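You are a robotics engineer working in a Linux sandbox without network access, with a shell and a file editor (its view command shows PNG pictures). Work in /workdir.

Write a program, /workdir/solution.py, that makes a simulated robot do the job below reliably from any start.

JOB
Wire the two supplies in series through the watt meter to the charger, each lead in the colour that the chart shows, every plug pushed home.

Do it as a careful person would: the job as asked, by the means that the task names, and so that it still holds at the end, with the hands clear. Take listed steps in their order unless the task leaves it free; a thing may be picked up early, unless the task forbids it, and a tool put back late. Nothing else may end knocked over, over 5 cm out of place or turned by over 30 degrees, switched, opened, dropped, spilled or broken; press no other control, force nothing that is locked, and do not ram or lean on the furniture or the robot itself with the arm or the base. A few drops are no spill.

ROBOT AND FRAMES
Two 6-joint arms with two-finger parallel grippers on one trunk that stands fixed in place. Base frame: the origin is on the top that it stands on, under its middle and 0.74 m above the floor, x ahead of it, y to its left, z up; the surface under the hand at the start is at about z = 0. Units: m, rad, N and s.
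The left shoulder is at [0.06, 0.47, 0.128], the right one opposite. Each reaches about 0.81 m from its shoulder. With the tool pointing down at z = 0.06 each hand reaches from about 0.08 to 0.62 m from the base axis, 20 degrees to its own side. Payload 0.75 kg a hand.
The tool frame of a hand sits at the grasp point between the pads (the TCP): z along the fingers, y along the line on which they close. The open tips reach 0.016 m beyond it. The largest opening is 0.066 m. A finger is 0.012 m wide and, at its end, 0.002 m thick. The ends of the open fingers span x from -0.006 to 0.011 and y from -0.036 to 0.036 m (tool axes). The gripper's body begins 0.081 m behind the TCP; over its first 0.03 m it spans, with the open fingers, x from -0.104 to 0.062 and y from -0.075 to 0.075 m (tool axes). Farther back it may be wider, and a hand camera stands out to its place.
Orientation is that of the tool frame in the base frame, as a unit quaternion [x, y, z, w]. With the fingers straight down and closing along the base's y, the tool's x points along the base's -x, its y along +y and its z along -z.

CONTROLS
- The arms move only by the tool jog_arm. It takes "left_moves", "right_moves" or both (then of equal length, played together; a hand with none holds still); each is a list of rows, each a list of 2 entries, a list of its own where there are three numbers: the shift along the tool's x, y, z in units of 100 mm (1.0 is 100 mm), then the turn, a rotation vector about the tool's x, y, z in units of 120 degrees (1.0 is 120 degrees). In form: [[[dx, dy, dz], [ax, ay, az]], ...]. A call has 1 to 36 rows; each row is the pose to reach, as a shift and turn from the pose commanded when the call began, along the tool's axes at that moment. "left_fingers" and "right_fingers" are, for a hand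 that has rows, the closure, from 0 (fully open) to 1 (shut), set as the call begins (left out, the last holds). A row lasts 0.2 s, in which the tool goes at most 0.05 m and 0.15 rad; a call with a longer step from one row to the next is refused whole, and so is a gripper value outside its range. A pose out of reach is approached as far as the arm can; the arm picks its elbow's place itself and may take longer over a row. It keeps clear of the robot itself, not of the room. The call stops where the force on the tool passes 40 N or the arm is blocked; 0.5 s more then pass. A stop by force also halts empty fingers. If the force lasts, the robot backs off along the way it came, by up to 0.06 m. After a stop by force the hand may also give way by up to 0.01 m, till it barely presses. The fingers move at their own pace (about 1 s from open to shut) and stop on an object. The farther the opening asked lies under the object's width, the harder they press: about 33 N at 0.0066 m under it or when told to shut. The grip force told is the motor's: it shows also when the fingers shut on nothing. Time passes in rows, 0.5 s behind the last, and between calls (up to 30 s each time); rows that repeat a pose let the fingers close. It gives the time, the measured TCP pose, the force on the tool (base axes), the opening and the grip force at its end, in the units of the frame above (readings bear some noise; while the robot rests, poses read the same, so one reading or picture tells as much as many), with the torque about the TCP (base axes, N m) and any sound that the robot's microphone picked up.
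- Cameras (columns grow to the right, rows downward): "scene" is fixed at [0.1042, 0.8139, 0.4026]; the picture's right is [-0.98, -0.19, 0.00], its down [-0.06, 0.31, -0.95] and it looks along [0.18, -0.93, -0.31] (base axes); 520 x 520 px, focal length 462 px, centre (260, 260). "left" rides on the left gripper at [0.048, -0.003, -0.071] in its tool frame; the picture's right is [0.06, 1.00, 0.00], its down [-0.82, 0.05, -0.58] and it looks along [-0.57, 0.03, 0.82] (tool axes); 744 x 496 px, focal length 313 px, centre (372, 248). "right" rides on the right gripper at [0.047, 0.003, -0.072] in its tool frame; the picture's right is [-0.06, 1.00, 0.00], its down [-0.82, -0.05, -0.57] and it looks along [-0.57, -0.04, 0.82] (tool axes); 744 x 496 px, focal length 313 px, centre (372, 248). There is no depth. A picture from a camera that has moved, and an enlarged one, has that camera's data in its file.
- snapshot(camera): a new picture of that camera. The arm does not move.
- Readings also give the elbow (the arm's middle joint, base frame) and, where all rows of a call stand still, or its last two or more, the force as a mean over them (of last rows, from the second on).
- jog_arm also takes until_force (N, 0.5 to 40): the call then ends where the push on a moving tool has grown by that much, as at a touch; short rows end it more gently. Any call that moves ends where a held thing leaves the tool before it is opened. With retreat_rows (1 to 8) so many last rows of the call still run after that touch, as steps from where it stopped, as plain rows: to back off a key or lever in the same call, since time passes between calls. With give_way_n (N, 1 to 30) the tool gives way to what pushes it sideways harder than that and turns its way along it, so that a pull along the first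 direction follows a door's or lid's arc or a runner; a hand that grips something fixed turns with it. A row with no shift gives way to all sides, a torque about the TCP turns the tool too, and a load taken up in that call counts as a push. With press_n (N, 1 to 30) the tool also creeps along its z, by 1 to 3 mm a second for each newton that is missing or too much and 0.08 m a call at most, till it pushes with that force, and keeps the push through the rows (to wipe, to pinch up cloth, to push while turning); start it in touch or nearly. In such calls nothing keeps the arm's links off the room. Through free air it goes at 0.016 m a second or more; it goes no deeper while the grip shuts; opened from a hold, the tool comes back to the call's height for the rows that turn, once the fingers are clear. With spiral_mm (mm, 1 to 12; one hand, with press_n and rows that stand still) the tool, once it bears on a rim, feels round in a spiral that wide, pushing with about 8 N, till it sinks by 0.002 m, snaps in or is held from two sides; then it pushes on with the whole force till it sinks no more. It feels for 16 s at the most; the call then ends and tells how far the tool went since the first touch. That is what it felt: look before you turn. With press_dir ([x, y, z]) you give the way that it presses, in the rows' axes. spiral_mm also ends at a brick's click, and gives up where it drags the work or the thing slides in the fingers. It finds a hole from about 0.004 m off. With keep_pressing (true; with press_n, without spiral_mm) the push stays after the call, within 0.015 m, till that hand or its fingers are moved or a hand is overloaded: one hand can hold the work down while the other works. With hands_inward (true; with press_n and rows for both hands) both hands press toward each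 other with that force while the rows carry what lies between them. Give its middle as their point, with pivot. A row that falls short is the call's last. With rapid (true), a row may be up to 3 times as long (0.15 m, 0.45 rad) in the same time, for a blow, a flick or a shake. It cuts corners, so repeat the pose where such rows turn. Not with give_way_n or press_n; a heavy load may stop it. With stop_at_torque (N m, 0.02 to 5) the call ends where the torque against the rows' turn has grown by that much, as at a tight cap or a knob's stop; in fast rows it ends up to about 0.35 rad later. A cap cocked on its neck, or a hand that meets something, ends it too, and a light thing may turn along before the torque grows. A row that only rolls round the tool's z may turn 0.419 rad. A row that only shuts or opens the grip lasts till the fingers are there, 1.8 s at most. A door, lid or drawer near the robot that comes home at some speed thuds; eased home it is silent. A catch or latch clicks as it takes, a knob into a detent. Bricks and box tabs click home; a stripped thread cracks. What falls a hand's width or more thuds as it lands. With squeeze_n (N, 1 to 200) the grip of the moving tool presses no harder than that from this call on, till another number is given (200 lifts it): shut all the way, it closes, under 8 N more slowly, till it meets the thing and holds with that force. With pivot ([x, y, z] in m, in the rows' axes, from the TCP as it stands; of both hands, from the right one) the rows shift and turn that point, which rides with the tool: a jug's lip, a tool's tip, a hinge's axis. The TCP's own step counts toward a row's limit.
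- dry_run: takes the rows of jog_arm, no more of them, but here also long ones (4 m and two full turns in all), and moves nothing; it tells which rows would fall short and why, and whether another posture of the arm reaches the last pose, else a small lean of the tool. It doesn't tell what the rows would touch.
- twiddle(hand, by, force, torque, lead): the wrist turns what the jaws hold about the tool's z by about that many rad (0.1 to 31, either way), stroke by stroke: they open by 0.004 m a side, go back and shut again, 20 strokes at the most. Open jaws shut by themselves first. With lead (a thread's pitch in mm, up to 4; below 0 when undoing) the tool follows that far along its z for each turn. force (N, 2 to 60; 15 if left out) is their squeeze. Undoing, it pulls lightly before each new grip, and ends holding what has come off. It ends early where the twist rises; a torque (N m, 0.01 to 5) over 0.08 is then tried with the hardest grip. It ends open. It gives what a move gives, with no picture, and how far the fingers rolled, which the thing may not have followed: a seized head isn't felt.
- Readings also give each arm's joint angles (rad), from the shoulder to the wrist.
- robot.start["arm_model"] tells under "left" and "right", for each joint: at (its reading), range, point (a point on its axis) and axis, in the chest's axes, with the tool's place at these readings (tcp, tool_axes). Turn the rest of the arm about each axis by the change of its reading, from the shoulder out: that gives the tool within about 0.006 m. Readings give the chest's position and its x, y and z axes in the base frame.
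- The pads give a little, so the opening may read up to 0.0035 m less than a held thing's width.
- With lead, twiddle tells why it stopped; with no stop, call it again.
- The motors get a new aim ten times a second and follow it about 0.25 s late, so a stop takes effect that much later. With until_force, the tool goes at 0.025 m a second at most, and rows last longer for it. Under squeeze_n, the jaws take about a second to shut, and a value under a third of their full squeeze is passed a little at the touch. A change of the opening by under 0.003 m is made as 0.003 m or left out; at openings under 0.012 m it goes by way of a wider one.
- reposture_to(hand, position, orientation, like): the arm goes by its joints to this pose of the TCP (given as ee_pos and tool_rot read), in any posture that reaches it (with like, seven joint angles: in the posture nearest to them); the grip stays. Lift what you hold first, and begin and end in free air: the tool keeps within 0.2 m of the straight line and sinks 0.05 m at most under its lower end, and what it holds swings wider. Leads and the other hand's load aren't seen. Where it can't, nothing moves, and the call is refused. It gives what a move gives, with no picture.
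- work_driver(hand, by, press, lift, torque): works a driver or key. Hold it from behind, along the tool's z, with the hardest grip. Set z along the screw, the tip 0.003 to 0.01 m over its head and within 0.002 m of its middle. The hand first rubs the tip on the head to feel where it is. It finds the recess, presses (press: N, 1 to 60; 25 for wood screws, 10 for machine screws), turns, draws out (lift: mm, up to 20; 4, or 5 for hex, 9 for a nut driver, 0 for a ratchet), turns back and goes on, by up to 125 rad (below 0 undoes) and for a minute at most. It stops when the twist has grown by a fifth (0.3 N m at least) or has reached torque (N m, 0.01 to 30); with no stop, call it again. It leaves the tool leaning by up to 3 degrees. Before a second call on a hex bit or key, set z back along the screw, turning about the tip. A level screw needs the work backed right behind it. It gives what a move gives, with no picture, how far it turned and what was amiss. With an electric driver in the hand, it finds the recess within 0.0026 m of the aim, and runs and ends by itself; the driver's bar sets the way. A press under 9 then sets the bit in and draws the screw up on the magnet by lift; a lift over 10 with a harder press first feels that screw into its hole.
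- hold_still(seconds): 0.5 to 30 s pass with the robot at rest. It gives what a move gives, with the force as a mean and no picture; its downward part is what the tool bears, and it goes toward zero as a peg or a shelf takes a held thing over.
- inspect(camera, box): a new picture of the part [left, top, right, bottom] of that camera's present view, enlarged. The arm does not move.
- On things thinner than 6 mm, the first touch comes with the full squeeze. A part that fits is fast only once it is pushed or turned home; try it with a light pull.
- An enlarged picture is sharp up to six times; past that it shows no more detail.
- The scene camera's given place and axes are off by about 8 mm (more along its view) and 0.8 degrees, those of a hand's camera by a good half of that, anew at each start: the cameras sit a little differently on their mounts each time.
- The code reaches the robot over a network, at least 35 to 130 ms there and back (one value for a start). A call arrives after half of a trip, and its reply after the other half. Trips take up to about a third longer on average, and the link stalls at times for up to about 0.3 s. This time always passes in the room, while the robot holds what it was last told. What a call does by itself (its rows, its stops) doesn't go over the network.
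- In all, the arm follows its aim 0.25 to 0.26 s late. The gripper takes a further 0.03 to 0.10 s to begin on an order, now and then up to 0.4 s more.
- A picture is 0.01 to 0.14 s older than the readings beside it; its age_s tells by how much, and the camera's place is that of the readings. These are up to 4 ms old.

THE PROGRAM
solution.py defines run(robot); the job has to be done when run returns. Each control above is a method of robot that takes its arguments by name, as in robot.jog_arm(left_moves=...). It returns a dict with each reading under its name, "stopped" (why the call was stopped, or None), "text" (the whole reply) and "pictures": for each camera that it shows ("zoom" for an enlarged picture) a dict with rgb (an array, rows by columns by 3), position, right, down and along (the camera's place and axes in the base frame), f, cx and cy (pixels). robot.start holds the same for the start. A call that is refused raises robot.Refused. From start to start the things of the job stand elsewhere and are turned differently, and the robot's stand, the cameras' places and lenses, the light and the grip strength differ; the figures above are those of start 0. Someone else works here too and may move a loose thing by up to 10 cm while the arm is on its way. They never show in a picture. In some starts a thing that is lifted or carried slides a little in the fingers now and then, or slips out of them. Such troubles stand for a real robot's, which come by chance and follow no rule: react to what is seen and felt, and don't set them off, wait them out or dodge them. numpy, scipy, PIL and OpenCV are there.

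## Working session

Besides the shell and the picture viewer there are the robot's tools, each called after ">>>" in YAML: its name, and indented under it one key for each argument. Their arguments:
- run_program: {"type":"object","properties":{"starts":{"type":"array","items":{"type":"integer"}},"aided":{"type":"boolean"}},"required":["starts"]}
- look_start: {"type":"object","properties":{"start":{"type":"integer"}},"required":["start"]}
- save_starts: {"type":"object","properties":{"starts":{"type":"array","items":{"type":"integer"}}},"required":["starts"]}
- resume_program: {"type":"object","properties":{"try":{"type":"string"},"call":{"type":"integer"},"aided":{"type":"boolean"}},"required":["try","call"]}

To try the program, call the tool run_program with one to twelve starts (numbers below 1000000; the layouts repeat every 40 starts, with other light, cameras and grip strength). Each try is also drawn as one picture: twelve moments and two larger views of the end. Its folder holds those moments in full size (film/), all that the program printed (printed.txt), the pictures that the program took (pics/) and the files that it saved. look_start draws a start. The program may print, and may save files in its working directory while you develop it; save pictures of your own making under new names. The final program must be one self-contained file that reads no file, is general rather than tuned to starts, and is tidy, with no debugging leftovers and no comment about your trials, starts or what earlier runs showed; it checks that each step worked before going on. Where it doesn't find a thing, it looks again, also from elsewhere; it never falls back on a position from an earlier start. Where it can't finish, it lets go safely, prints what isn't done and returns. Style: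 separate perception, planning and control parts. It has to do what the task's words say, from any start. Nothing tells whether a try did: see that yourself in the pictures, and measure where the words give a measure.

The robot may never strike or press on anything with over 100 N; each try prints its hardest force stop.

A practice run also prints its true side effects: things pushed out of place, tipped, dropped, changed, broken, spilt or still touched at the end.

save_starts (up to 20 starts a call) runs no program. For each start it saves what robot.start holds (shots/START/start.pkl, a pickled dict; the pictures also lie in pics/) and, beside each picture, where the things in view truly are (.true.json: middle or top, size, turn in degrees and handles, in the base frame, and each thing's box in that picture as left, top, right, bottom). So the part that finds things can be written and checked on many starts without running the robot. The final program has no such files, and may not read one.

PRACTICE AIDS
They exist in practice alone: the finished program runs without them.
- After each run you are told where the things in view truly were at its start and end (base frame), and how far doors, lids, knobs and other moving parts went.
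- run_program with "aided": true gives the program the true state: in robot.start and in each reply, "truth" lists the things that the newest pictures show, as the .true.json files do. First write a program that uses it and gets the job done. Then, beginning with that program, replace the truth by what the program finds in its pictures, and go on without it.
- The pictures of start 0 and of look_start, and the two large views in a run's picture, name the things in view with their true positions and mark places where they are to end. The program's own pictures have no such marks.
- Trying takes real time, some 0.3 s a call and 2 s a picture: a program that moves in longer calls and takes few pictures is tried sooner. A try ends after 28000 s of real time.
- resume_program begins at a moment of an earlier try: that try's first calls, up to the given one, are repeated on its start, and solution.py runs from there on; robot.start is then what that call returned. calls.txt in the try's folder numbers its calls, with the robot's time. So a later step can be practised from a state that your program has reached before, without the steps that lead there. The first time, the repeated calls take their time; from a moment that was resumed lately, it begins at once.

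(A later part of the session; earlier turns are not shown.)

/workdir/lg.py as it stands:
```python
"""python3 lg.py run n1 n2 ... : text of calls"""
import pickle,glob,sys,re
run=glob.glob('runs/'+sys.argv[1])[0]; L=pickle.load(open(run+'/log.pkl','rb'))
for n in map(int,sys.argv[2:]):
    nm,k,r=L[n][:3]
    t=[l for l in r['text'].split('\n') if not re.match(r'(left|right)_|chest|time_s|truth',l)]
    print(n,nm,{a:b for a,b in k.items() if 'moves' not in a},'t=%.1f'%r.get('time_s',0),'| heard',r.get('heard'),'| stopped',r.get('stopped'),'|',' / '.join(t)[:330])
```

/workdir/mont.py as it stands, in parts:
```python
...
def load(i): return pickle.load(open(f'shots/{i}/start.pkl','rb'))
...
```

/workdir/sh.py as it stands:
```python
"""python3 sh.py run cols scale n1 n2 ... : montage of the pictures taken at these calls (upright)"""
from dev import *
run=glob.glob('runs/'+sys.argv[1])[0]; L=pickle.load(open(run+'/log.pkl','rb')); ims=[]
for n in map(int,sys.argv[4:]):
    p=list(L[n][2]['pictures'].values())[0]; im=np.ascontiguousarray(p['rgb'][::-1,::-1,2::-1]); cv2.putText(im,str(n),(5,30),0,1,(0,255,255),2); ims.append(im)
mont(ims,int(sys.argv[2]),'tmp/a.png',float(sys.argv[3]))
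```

```bash
cd /workdir; awk '$1>=49 && $1<=98' runs/016_start49/notes.txt | grep -v -E "cable|close" | cut -c1-120; awk '$1>=214 && $1<=242' runs/016_start49/notes.txt | grep -v -E "cable|close" | cut -c1-120;  python3 lg.py 016_start49 42 67 98 131
```

```text
49 bench True b1.32 b1.32 b1.23 b1.21 r1.33 r1.32 r1.31 r1.30 y1.29 y1.25
49 STEP right black [294.0 -22.0] -20 charger - cost 0.57 [18, 15, 0, 0, 28]
51 plug at [-2.5 5.2 -1.6] [0.03 -1.25 -0.59]
52 miss [-0.17 0.60 -1.16]
53 plug at [-1.7 5.3 -1.0] [-0.01 -0.33 -0.53]
54 miss [0.52 1.38 1.28]
55 opening 0.0117
58 in hand [0.43, 0.06, 0.87]
58 panel [-0.20 0.20 -0.00 0.00 0.10 0.00] [0.80]
58 tip [-33.8 1.1 33.9] axis [0.5 2.8] held [-11.5 -0.1 15.1] -11.59
60 in hand [0.57, 0.28, 0.91]
60 panel [-0.30 0.10 -0.00 0.00 0.10 -0.00] [0.90]
60 tip [-8.9 -0.8 1.2] axis [0.04 -0.03] held [-11.7 -0.2 16.0] -11.45
61 creep 6.5 [-5.5 0.8 -0.1]
62 creep 4.5 [-4.6 0.3 -0.3]
63 push 0 [-0.6 -2.7 0.3] [-2.0 -3.0 -2.0] 0 True
64 push 4 [0.2 -3.1 0.3] [-4.0 1.0 -2.0] 0 True
65 push 8 [0.3 -3.0 0.4] [-9.0 -4.0 -2.0] 0 True
67 felt [17.1 0.3 -0.8]
71 CHECK charger -
72 panel [-0.20 0.30 -0.40 0.00 0.00 -0.00] [1.00 1.00 0.70 0.30]
78 bench True b1.32 b1.31 b1.17 r1.33 r1.31 r1.31 r1.29 y1.28 y1.27
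78 STEP left black [308.5 17.5] 37 meter out - cost -3.91 [18, 15, 0, 0, 28]
80 plug at [-0.4 4.1 -2.0] [-0.07 -0.96 0.63]
81 miss [1.7 -3.6 -4.6]
82 plug at [0.1 4.7 -1.2] [-0.26 -0.55 0.54]
83 miss [0.15 0.38 0.62]
84 opening 0.0117
87 in hand [0.68, 0.53, 0.74]
87 panel [0.10 0.10 -0.00 0.00 -0.10 0.00] [0.50]
87 tip [-30.5 -0.6 31.1] axis [0.82 -0.24] held [-11.7 0.4 16.5] -14.97
89 in hand [0.71, 1.0, 0.66]
89 panel [-0.40 -0.00 -0.50 -0.00 -0.10 -0.00] [0.90]
89 tip [-9.9 -0.0 3.2] axis [0.02 -0.14] held [-11.7 0.3 16.6] -15.03
90 creep 6.5 [-6.3 -0.9 -0.4]
91 creep 4.5 [-5.0 -1.5 0.2]
92 creep 3 [-1.6 -0.0 0.5]
93 creep 2 [-2.6 0.1 0.0]
94 push 0 [-2.8 -0.8 -0.7] [-3.0 4.0 2.0] 0 True
95 push 4 [1.31 -0.24 -0.85] [-2.0 0.0 1.0] 0 True
96 push 8 [1.41 -0.33 -0.75] [-5.0 -4.0 4.0] 0 True
98 felt [17.5 -0.4 -1.6]
215 in hand [0.65, 1.0, 0.76]
215 panel [-0.30 0.20 -1.30 -0.40 -0.10 0.00] [0.90 0.10]
215 tip [-9.7 -0.6 -2.3] axis [-0.12 -0.29] held [-12.3 0.1 16.7] -14.8
216 creep 6.5 [-6.3 -0.1 -0.5]
217 creep 4.5 [-3.8 -1.3 0.7]
218 creep 3 [-3.4 0.4 -0.1]
219 push 0 [1.49 0.58 -1.30] [-5.0 2.0 -0.0] 0 True
220 push 4 [3.6 -0.1 -0.8] [-7.0 1.0 -1.0] 0 True
221 push 8 [3.7 -0.3 -0.9] [-12.0 4.0 -3.0] 0 True
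222 push 11 [3.8 -0.4 -1.0] [-14.0 4.0 -5.0] 0 True
223 push 13 [3.9 -0.4 -1.0] [-14.0 1.0 -2.0] 0 True
224 push 15 [7.8 -0.4 0.3] [-12.0 3.0 -3.0] 0 True
225 push 17 [10.2 -0.5 0.2] [-15.0 4.0 -3.0] 0 True
228 hold [15.6 64.4 85.3] [2.0 4.0 25.0]
229 push 19 [11.3 -0.9 -0.2] [-27.0 7.0 -1.0] 0 True
230 push 21 [11.4 -0.9 -0.2] [-26.0 6.0 -0.0] 0 True
231 push 23 [11.4 -1.0 -0.0] [-30.0 8.0 -2.0] 0 True
232 push 25 [11.3 -1.0 -0.1] [-30.0 6.0 -0.0] 0 True
233 push 27 [11.5 -1.1 -0.2] [-32.0 7.0 0.0] 0 True
234 push 29 [11.8 -1.2 -0.2] [-30.0 5.0 1.0] 0 True
235 push 31 [11.8 -1.3 -0.3] [-35.0 7.0 -2.0] 0 True
236 push 33 [12.2 -1.2 -0.4] [-36.0 8.0 -0.0] 0 True
237 push 35 [16.2 -1.1 0.0] [-32.0 7.0 -6.0] 0 True
238 push 37 [23.1 -0.9 0.3] [-34.0 8.0 -7.0] 0 True
242 SETBACK the plug didn't go home
42 jog_arm {} t=65.2 | heard None | stopped stopped in row 7 (right hand): the held thing left the tool; the commanded pose is now the measured one | right joints allow a turn about the tool's z of: [1.396, -4.538] / stopped in row 7 (right hand): the held thing left the tool; the commanded pose is now the measured one
67 jog_arm {'press_n': 8, 'spiral_mm': 2.5, 'press_dir': [-0.9776424366122505, -0.011305227529196478, 0.2099701358893143]} t=116.1 | heard snap | stopped stopped in row 10 (right hand): it sank and bears again, or is held from two sides; the commanded pose is now the measured one | right joints allow a turn about the tool's z of: [2.094, -4.014] / the right tool went since the first touch: [0.0065, 0.0, 0.0] / heard: snap / stopped in row 10 (right hand): it sank and bears again, or is held from two sides; the commanded pose is now the measured one
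98 jog_arm {'press_n': 8, 'spiral_mm': 2.5, 'press_dir': [-0.9772466658224613, 0.010506912784479641, 0.21184560161263585]} t=177.0 | heard snap | stopped stopped in row 10 (left hand): it sank and bears again, or is held from two sides; the commanded pose is now the measured one | left joints allow a turn about the tool's z of: [4.014, -1.92] / the left tool went since the first touch: [0.0116, -0.0002, 0.0001] / heard: snap / stopped in row 10 (left hand): it sank and bears again, or is held from two sides; the commanded pose is now the measured one
131 jog_arm {'press_n': 8, 'spiral_mm': 2.5, 'press_dir': [-0.962876947453556, -0.011311347919707766, 0.26970361041476476]} t=240.8 | heard snap | stopped stopped in row 10 (right hand): it sank and bears again, or is held from two sides; the commanded pose is now the measured one | right joints allow a turn about the tool's z of: [1.92, -4.014] / the right tool went since the first touch: [0.0115, -0.0003, -0.0001] / heard: snap / stopped in row 10 (right hand): it sank and bears again, or is held from two sides; the commanded pose is now the measured one
```

```bash
cd /workdir; python3 - <<'E'
import pickle
L=pickle.load(open('/workdir/runs/016_start42/log.pkl','rb'))
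for n in (217,221,223,225,229,242,245,248):
    print(n,[(t['name'][:14],t['centre'],t.get('yaw'),t.get('tilt')) for t in L[n][2]['truth'] if 'black plug' in t['name'] and t['centre'][1]>0.26 or 'plug' not in t['name'] and 'lead' not in t['name']and 'cable' not in t['name']][:4])
print(L[248][2]['truth'][0]); print({t['name'] for t in L[248][2]['truth']})
E
ls runs/016_start42 | head -30
```

```text
217 [('charging rig', [0.457, 0.046, 0.043], -88.0, 0), ('wiring chart', [0.613, 0.02, 0.162], -90.0, 0)]
221 [('charging rig', [0.457, 0.046, 0.043], -88.0, 0), ('wiring chart', [0.613, 0.02, 0.162], -90.0, 0)]
223 [('charging rig', [0.457, 0.046, 0.043], -88.0, 0), ('wiring chart', [0.613, 0.02, 0.162], -90.0, 0)]
225 [('charging rig', [0.459, 0.047, 0.043], -88.0, 0), ('wiring chart', [0.613, 0.02, 0.162], -90.0, 0)]
229 [('charging rig', [0.459, 0.047, 0.043], -88.0, 0), ('wiring chart', [0.613, 0.02, 0.162], -90.0, 0)]
242 [('charging rig', [0.46, 0.047, 0.043], -89.0, 0), ('wiring chart', [0.613, 0.02, 0.162], -90.0, 0)]
245 [('charging rig', [0.46, 0.047, 0.043], -89.0, 0), ('wiring chart', [0.613, 0.02, 0.162], -90.0, 0)]
248 [('charging rig', [0.46, 0.047, 0.043], -89.0, 0), ('wiring chart', [0.613, 0.02, 0.162], -90.0, 0)]
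{'name': 'yellow lead', 'centre': [0.266, 0.212, 0.024], 'corners': [[0.214, 0.207, 0.01], [0.23, 0.161, 0.006], [0.333, 0.212, 0.042], [0.332, 0.267, 0.042]], 'top_z': 0.042}
{'red banana plug', 'black lead', 'red lead', 'wiring chart', 'yellow banana plug', 'yellow lead', 'black banana plug', 'charging rig'}
cal.pkl
calls.txt
film
film.png
log.pkl
map035.png
map067.png
map098.png
map139.png
map174.png
map206.png
map253.png
map261.png
map269.png
map277.png
map285.png
map293.png
map301.png
map309.png
map317.png
notes.txt
pics
printed.txt
solution.py
states.pkl
```

```bash
cd /workdir; cat > tr.py <<'E'
"""python3 tr.py run n... : truth of rig and of the plugs near the panel (mm, rig frame: gap, nearest socket, dy, dz)"""
import pickle,glob,sys,numpy as np
S={"S1-":0.2625,"S1+":0.2225,"S2-":0.1675,"S2+":0.1275,"IN-":0.0638,"IN+":0.0238,"OUT-":-0.028,"OUT+":-0.068,"CH-":-0.152,"CH+":-0.192}
def state(truth):
    rig=[t for t in truth if t['name']=='charging rig']
    if not rig: return 'no rig'
    rig=rig[0]; yaw=np.radians(rig['yaw']+90); c=np.array(rig['centre']); R=np.array([[np.cos(yaw),-np.sin(yaw),0],[np.sin(yaw),np.cos(yaw),0],[0,0,1]])
    out='rig %d %d %.0f |'%(c[0]*1000,c[1]*1000,rig['yaw']+90)
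    for t in truth:
        if 'plug' in t['name']:
            p=(np.array(t['centre'])-c*[1,1,0])@R+[0.086,0,0]
            if p[2]>0.025 and p[0]>-0.06:
                k=min(S,key=lambda k:abs(S[k]-p[1])); out+=' %s@%s(%.0f,%.0f,%.0f y%d t%d)'%(t['name'][0],k,(p[0]+0.0106)*1000,(p[1]-S[k])*1000,(p[2]-0.042)*1000,t['yaw']+90,t['tilt']-90)
    return out
if __name__=='__main__':
    run=glob.glob('runs/'+sys.argv[1])[0]; L=pickle.load(open(run+'/log.pkl','rb'))
    for n in map(int,sys.argv[2:]): print(n,state(L[n][2]['truth']))
E
python3 tr.py 016_start42 217 221 223 225 229 242 248 300; python3 tr.py 016_start49 215 221 223 224 225 229 236 237 238 244 280; python3 tr.py 016_start67 86 89 91 92 93 97 101
```

```text
217 rig 457 46 2 | y@S1+(-2,0,0 y3 t0) y@S2-(-2,0,0 y2 t0) b@S1-(-28,-2,0 y2 t0) b@IN-(-2,1,0 y2 t0) b@OUT-(-1,-1,0 y2 t0) b@CH-(-2,0,0 y2 t0)
221 rig 457 46 2 | y@S1+(-2,0,0 y2 t0) y@S2-(-2,0,0 y2 t0) b@S1-(-19,-0,2 y2 t0) b@IN-(-2,1,0 y1 t0) b@OUT-(-1,-1,0 y2 t0) b@CH-(-2,0,0 y2 t0)
223 rig 457 46 2 | y@S1+(-2,0,0 y2 t0) y@S2-(-2,0,0 y2 t0) b@S1-(-17,-0,1 y2 t0) b@IN-(-2,1,0 y1 t0) b@OUT-(-1,-1,0 y2 t0) b@CH-(-2,0,0 y2 t0)
225 rig 459 47 2 | y@S1+(-1,0,0 y2 t0) y@S2-(-1,-0,0 y2 t0) b@S1-(-4,1,1 y0 t-2) b@IN-(-2,1,0 y1 t0) b@OUT-(-2,-1,0 y2 t0) b@CH-(-3,0,0 y1 t0)
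229 rig 459 47 2 | y@S1+(0,1,0 y2 t0) y@S2-(-1,1,0 y1 t0) b@S1-(-3,1,1 y1 t-2) b@IN-(-1,1,0 y1 t0) b@OUT-(-1,0,0 y2 t0) b@CH-(-3,0,0 y1 t0)
242 rig 460 47 1 | y@S1+(-2,-1,0 y1 t0) y@S2-(-2,-1,0 y1 t0) b@S1-(-5,-1,1 y1 t-1) b@IN-(-1,-0,0 y1 t0) b@OUT-(-1,-1,0 y2 t0) b@CH-(-0,-0,0 y1 t0)
248 rig 460 47 1 | y@S1+(-3,-1,0 y1 t0) y@S2-(-2,-1,0 y1 t0) b@S1-(-6,0,0 y1 t-1) b@IN-(-1,-0,0 y1 t0) b@OUT-(-1,-1,0 y2 t0) b@CH-(-0,-0,0 y1 t0)
300 no rig
215 rig 460 34 0 | b@S1-(-29,-1,-1 y0 t0) b@OUT-(-2,-0,0 y0 t0) b@CH-(-2,0,0 y-1 t0) r@OUT+(-2,0,0 y0 t0) r@CH+(-2,0,0 y-1 t1)
221 rig 460 34 0 | b@S1-(-16,1,1 y-1 t-1) b@OUT-(-2,-0,0 y0 t0) b@CH-(-2,0,0 y-1 t0) r@OUT+(-2,0,0 y0 t0) r@CH+(-2,0,0 y-1 t1)
223 rig 460 34 0 | b@S1-(-15,1,1 y0 t-1) b@OUT-(-2,-0,0 y0 t0) b@CH-(-2,0,0 y-1 t0) r@OUT+(-2,0,0 y0 t0) r@CH+(-2,0,0 y-1 t1)
224 rig 460 34 0 | b@S1-(-11,1,1 y0 t-3) b@OUT-(-2,-0,0 y0 t0) b@CH-(-2,0,0 y-1 t0) r@OUT+(-2,0,0 y0 t0) r@CH+(-2,0,0 y-1 t1)
225 rig 460 34 0 | b@S1-(-9,1,1 y0 t-3) b@OUT-(-2,-0,0 y0 t0) b@CH-(-2,0,0 y-1 t0) r@OUT+(-2,0,0 y0 t0) r@CH+(-2,0,0 y-1 t0)
229 rig 460 34 0 | b@S1-(-8,1,1 y0 t-3) b@OUT-(-2,-0,0 y0 t0) b@CH-(-2,0,0 y-1 t0) r@OUT+(-2,0,0 y0 t0) r@CH+(-2,0,0 y-1 t0)
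236 rig 460 34 0 | b@S1-(-7,-1,1 y0 t-3) b@OUT-(-2,-0,0 y0 t0) b@CH-(-2,0,0 y-1 t0) r@OUT+(-2,0,0 y0 t0) r@CH+(-2,0,0 y-1 t0)
237 rig 461 34 0 | b@S1-(-5,1,1 y0 t-2) b@OUT-(-2,-0,0 y0 t0) b@CH-(-3,0,0 y-1 t0) r@OUT+(-2,0,0 y0 t0) r@CH+(-3,0,0 y-1 t0)
238 rig 462 33 -1 | b@S1-(-6,-0,1 y0 t-2) b@OUT-(-2,-1,0 y0 t0) b@CH-(-1,-1,0 y-1 t0) r@OUT+(-2,-1,0 y0 t0) r@CH+(-1,-1,0 y-1 t0)
244 rig 462 33 -1 | b@S1-(-6,-0,0 y0 t-1) b@OUT-(-2,-1,0 y0 t0) b@CH-(-1,-1,0 y-1 t0) r@OUT+(-2,-1,0 y0 t0) r@CH+(-1,-1,0 y-1 t0)
280 no rig
86 rig 459 57 -1 | b@S1-(-19,-1,2 y-1 t-1) b@IN-(-2,0,0 y-2 t0)
89 rig 459 57 -1 | b@S1-(-17,-2,3 y-2 t0) b@IN-(-2,0,0 y-2 t0)
91 rig 459 57 -1 | b@S1-(-16,1,3 y-3 t1) b@IN-(-2,0,0 y-2 t0)
92 rig 461 56 -2 | b@S1-(-19,-0,5 y-3 t3) b@IN-(-2,-0,0 y-2 t0)
93 rig 470 56 -4 | b@S1-(-20,-3,13 y-3 t5) b@IN-(-2,-1,0 y-4 t0)
97 rig 478 54 -6 | b@S1-(-20,-4,17 y-3 t7) b@IN-(-2,-1,0 y-6 t0)
101 rig 479 54 -6 | b@S1-(-20,-3,18 y-4 t7) b@IN-(-2,0,0 y-6 t0)
```

```bash
cd /workdir; python3 tr.py 016_start67 80 82 83 84 85; python3 tr.py 016_start42 46 48 78 80 109 113 150 154 185 187 217 220 | sed 's/[a-z]@[A-Z0-9+-]*(-[0-9],[^)]*)//g'; python3 sh.py 016_start67 2 0.7 80 82 44 46
```

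```text
80 rig 459 57 -1 | b@S1-(-49,-3,34 y-1 t-1) b@IN-(-2,-1,0 y-1 t0)
82 rig 459 57 -1 | b@S1-(-28,0,-1 y-1 t0) b@IN-(-2,0,0 y-1 t0)
83 rig 459 57 -1 | b@S1-(-28,1,1 y-1 t-1) b@IN-(-2,0,0 y-1 t0)
84 rig 459 57 -1 | b@S1-(-24,1,2 y-1 t0) b@IN-(-2,0,0 y-2 t0)
85 rig 459 57 -1 | b@S1-(-22,1,2 y-1 t0) b@IN-(-2,0,0 y-2 t0)
46 rig 457 46 2 | b@CH-(-30,1,1 y2 t0)
48 rig 457 46 2 | b@CH-(-23,0,-1 y2 t0)
78 rig 457 46 2 | b@OUT-(-28,-1,0 y2 t0) 
80 rig 457 46 2 | b@OUT-(-23,-1,1 y2 t0) 
109 rig 457 46 2 | y@S1+(-29,1,-2 y2 t1)  
113 rig 457 46 2 | y@S1+(-21,-0,1 y2 t1)  
150 rig 457 46 2 |  y@S2-(-26,-3,1 y2 t1)  
154 rig 457 46 2 |  y@S2-(-22,1,0 y2 t1)  
185 rig 457 46 2 |   b@IN-(-27,2,1 y2 t0)  
187 rig 457 46 2 |   b@IN-(-24,0,0 y2 t0)  
217 rig 457 46 2 |   b@S1-(-28,-2,0 y2 t0)   
220 rig 457 46 2 |   b@S1-(-22,-0,1 y2 t0)   
```

View /workdir/tmp/a.png

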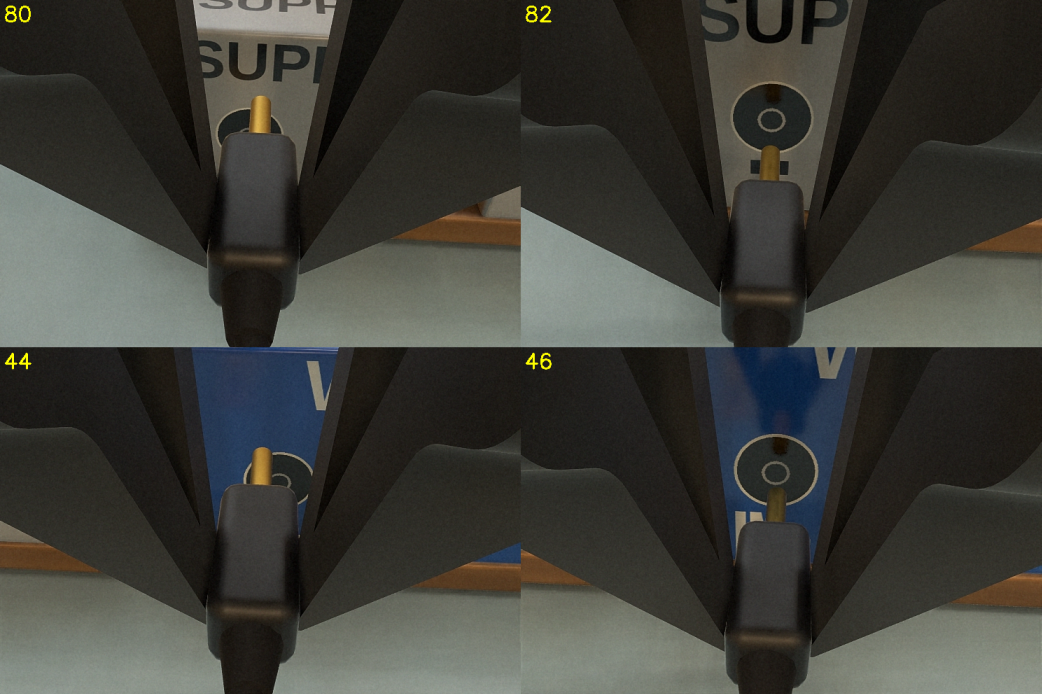

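```bash
cd /workdir; grep -E "STEP|hold|felt|SETBACK|push (0|8) |push.* (1 True|False)|tip" runs/016_start53/notes.txt | cut -c1-110 | head -52; python3 lg.py 016_start42 232
```

```text
35 STEP right red [245.5 -217.5] 10 meter out + cost 0.38 [18, 15, 0, 0, 28]
44 tip [-29.6 -2.0 29.5] axis [0.53 -1.35] held [-12.8 0.1 16.9] -15.65
46 tip [-10.4 1.2 2.0] axis [0.25 0.77] held [-12.9 0.1 16.9] -14.86
51 push 0 [2.0 0.1 -0.0] [-4.0 -7.0 -0.0] 0 True
53 push 8 [10.2 0.2 0.1] [-8.0 -8.0 -1.0] 0 True
56 push 15 [16.6 0.7 0.1] [-14.0 -6.0 3.0] 1 True
67 STEP right red [261.5 -231.5] -63 charger + cost -4.00 [18, 15, 0, 0, 28]
76 tip [-33.9 0.0 34.1] axis [-0.49 -0.44] held [-11.1 -0.2 16.3] -14.76
78 tip [-8.1 0.4 0.8] axis [-0.13 1.35] held [-11.4 -0.1 16.3] -13.32
83 push 0 [-2.1 -1.2 0.2] [-3.0 -2.0 -1.0] 0 True
85 push 8 [0.2 -2.4 0.3] [-6.0 -0.0 -2.0] 0 True
87 felt [15.9 0.2 0.3]
98 STEP left yellow [245.0 170.5] 28 supply 1 + cost 0.31 [18, 15, 0, 0, 28]
107 tip [-31.1 0.6 33.8] axis [0.4 2.7] held [-12.1 0.2 16.2] -12.79
109 tip [-7.1 -3.4 -1.2] axis [-0.13 0.29] held [-12.1 0.2 16.2] -12.71
111 tip [-9.7 2.1 -0.2] axis [0.25 0.25] held [-12.3 0.2 16.3] -12.16
116 push 0 [1.8 -1.5 -0.4] [-6.0 4.0 -1.0] 0 True
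118 push 8 [10.1 0.1 -0.8] [-8.0 3.0 -5.0] 0 True
120 push 13 [16.8 0.1 -0.9] [-14.0 5.0 -1.0] 1 True
131 STEP left yellow [284.0 114.0] -42 supply 2 - cost -3.96 [18, 15, 0, 0, 28]
140 tip [-32.4 -0.6 31.9] axis [-0.35 0.23] held [-12.5 -0.0 15.7] -14.99
142 tip [-6.7 -0.5 0.3] axis [0.34 0.64] held [-12.6 0.0 15.7] -14.66
147 push 0 [2.1 -0.3 0.8] [-6.0 5.0 -0.0] 0 True
149 push 8 [7.2 -0.1 -0.6] [-11.0 6.0 -1.0] 0 True
158 hold [16.4 2.0 83.4] [4.0 6.0 32.0]
162 push 29 [18.3 -0.5 -0.9] [-32.0 9.0 2.0] 1 True
176 STEP left black [229.5 309.0] 28 supply 1 - cost 0.68 [18, 15, 0, 0, 28]
185 tip [-30.1 -2.0 29.6] axis [0.42 -0.95] held [-11.2 0.3 17.7] -14.83
187 tip [-7.1 -1.2 0.8] axis [0.22 0.52] held [-11.3 0.3 17.8] -14.46
192 push 0 [2.3 0.0 -0.0] [-5.0 3.0 -0.0] 0 True
194 push 8 [3.6 -0.4 -1.3] [-11.0 3.0 -5.0] 0 True
201 hold [14.5 64.9 83.7] [4.0 8.0 28.0]
208 push 31 [19.9 -0.3 -1.1] [-33.0 7.0 -3.0] 1 True
222 STEP left black [327.0 231.5] 2 meter in - cost -2.69 [24, 15, 0, 0, 28]
231 SETBACK the plug is no longer in the hand
238 STEP left black [298.5 104.0] -30 meter in - cost -3.92 [18, 15, 0, 0, 28]
247 tip [-32.0 1.1 32.4] axis [0.21 -0.43] held [-11.4 0.1 16.0] -15.21
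249 tip [-9.5 -0.1 2.2] axis [0.15 0.15] held [-11.6 0.2 16.3] -15.05
252 push 0 [1.5 -0.1 0.4] [-5.0 6.0 -1.0] 0 True
254 push 8 [15.3 0.7 0.9] [-11.0 9.0 1.0] 0 True
266 hold [15.4 -158.4 88.1] [2.0 1.0 28.0]
269 push 33 [22.3 -1.8 3.0] [-2.0 2.0 0.0] 0 False
273 SETBACK the plug didn't go home
280 STEP left red [263.5 -49.5] 13 supply 2 + cost 0.83 [18, 15, 0, 0, 28]
289 tip [-31.7 2.6 34.1] axis [1.04 -1.01] held [-11.3 0.3 15.7] -15.31
291 tip [-19.0 -4.3 5.9] axis [-0.77 0.10] held [-11.5 0.3 15.9] -15.09
293 tip [-18.4 -5.3 6.5] axis [-0.02 1.38] held [-11.4 0.5 15.1] -13.72
295 tip [-19.0 -6.2 8.2] axis [-0.9 8.0] held [-11.4 0.5 12.2] -5.289
300 push 0 [-18.1 -7.7 2.6] [-1.0 1.0 5.0] 0 False
302 push 8 [-17.5 -7.5 1.8] [-27.0 2.0 23.0] 0 True
304 felt [-17.4 -8.1 3.7]
307 tip [-19.7 -9.1 8.8] axis [-2.5 13.6] held [-9.5 0.1 6.4] 8.956
232 jog_arm {} t=370.9 | heard None | stopped stopped in row 8 (right hand): the force on the tool passed its limit at 47 N (the readings are from after the stop); the commanded pose is now the measured one | right joints allow a turn about the tool's z of: [1.745, -4.189] / stops so far: 1, the hardest at 47 N / stopped in row 8 (right hand): the force on the tool passed its limit at 47 N (the readings are from after the stop); the commanded pose is now the measured one
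```

```bash
cd /workdir; python3 tr.py 016_start53 56 87 120 162 194 208 215 222 231 254 269; grep -E "panel|bench" runs/016_start53/notes.txt | cut -c1-130 | head -30;  python3 sh.py 016_start53 3 0.45 15 111 125 142 187 216
```

```text
56 rig 452 21 1 | r@OUT+(-2,-0,0 y1 t0)
87 rig 452 21 1 | r@OUT+(-2,-0,0 y1 t0) r@CH+(-3,-0,0 y1 t-1)
120 rig 452 21 1 | y@S1+(-3,0,0 y2 t0) r@OUT+(-2,-0,0 y1 t0) r@CH+(-3,-0,0 y1 t0)
162 rig 452 21 1 | y@S1+(-3,0,0 y1 t0) y@S2-(-1,0,0 y2 t0) r@OUT+(-2,-0,0 y1 t0) r@CH+(-3,-0,0 y1 t0)
194 rig 452 21 1 | y@S1+(-3,0,0 y1 t0) y@S2-(-1,0,0 y1 t0) b@S1-(-16,1,1 y1 t-1) r@OUT+(-2,-0,0 y1 t0) r@CH+(-3,-0,0 y1 t0)
208 rig 452 21 1 | y@S1+(-2,0,0 y1 t0) y@S2-(-0,0,0 y1 t0) b@S1-(-1,0,1 y1 t-1) r@OUT+(-2,-0,0 y1 t0) r@CH+(-3,-0,0 y1 t0)
215 rig 452 21 1 | y@S1+(-2,0,0 y1 t0) y@S2-(-0,0,0 y1 t0) b@S1-(-1,0,0 y1 t0) r@OUT+(-2,-0,0 y1 t0) r@CH+(-3,-0,0 y1 t0)
222 no rig
231 rig 456 -11 3 | y@S1+(-5,-3,1 y12 t-3) y@S2-(-3,-1,0 y4 t1) b@S1-(-4,-1,0 y3 t0) r@OUT+(-1,-1,0 y4 t0) r@CH+(-2,-1,0 y3 t0)
254 rig 456 -11 3 | y@S1+(-6,-1,0 y3 t0) y@S2-(-3,-1,0 y4 t0) b@S1-(-4,-1,0 y4 t0) b@S2+(-2,-27,2 y1 t0) r@OUT+(-1,-1,0 y4 t0) r@CH+(-2,-1,0 y3 t0)
269 rig 456 -11 3 | y@S1+(-5,0,0 y3 t0) y@S2-(-3,-0,0 y4 t0) b@S1-(-3,-1,0 y4 t0) b@S2+(5,-30,4 y2 t0) r@OUT+(-1,-1,0 y4 t0) r@CH+(-2,-1,0 y3 t0)
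11 panel [2.2 0.4 -0.6 0.0 -0.0 -0.0] [0.80 0.90 0.80 0.90 0.90 0.90 0.90 0.90 0.80 0.90]
13 panel [-0.70 -0.20 -1.10 -0.00 -0.10 0.10] [0.40 0.80 0.60 0.90 0.90 0.40 0.60 0.60]
15 panel [-1.20 -0.30 -0.60 -0.00 -0.40 0.10] [0.70 0.20 0.90 0.90 0.90 0.90]
24 panel [-1.8 2.8 3.7 1.6 3.6 -1.3] [0.90 1.00 0.90 0.90 0.80 0.90 1.00 0.90]
26 panel [4.9 -0.1 1.6 0.0 0.8 0.0] [1.00 1.00 0.90 1.00 1.00 0.90 0.90 0.90]
28 panel [0.50 -0.50 -0.80 -0.10 0.10 -0.10] [0.90 1.00 1.00 0.50 1.00]
30 panel [0.60 -0.20 0.80 0.00 0.10 -0.10] [0.60 0.90 0.90 1.00]
35 bench True b1.32 b1.30 b1.22 b1.13 r1.28 r1.27 r1.26 r1.26 y1.29 y1.28
44 panel [-0.10 -0.20 -0.30 -0.00 -0.10 -0.10] [0.50]
46 panel [-0.30 -0.10 -0.50 -0.00 -0.20 -0.00] [0.90]
61 panel [-0.00 0.00 -0.10 0.00 -0.10 -0.10] [1.00 1.00 0.70 1.00 1.00]
67 bench True b1.32 b1.30 b1.20 b1.11 r1.28 r1.26 r1.12 y1.30 y1.29
76 panel None None
78 panel [0.20 -0.20 0.50 -0.00 -0.00 -0.00] [0.90]
92 panel [0.00 -0.20 0.10 0.00 -0.10 0.00] [0.70 0.30 0.70]
98 bench True b1.32 b1.30 b1.23 b1.11 r1.26 r1.24 y1.30 y1.28
107 panel None None
109 panel [2.0 -0.2 -0.7 -0.0 -0.0 0.0] [0.80]
111 panel [0.50 -0.10 -0.50 -0.00 0.00 0.10] [0.70]
125 panel [-2.6 -0.2 -1.3 -0.1 -0.7 0.0] [0.40 0.60 0.90 0.90]
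131 bench True b1.30 b1.21 b1.10 b0.77 r1.25 r1.25 y1.29
140 panel None None
142 panel [1.40 -0.00 -1.00 -0.00 -0.10 0.00] [0.90]
170 panel [-1.30 -0.30 0.20 0.00 -0.20 0.10] [0.90 0.30 0.50 0.60 0.90 0.60]
176 bench True b1.31 b1.24 b1.13 b0.92 r1.26 r1.24
185 panel [1.6 -0.1 -1.4 -0.0 -0.0 -0.1] [0.50]
187 panel [1.20 -0.20 -0.30 -0.00 0.10 0.10] [0.90]
216 panel [-2.4 -0.6 0.0 -0.0 -0.3 0.2] [0.60 0.50 0.90]
222 bench True b1.28 b1.23 b1.12 r1.25 r1.24
238 bench True b1.28 b1.23 b1.11 r1.26 r1.19
```

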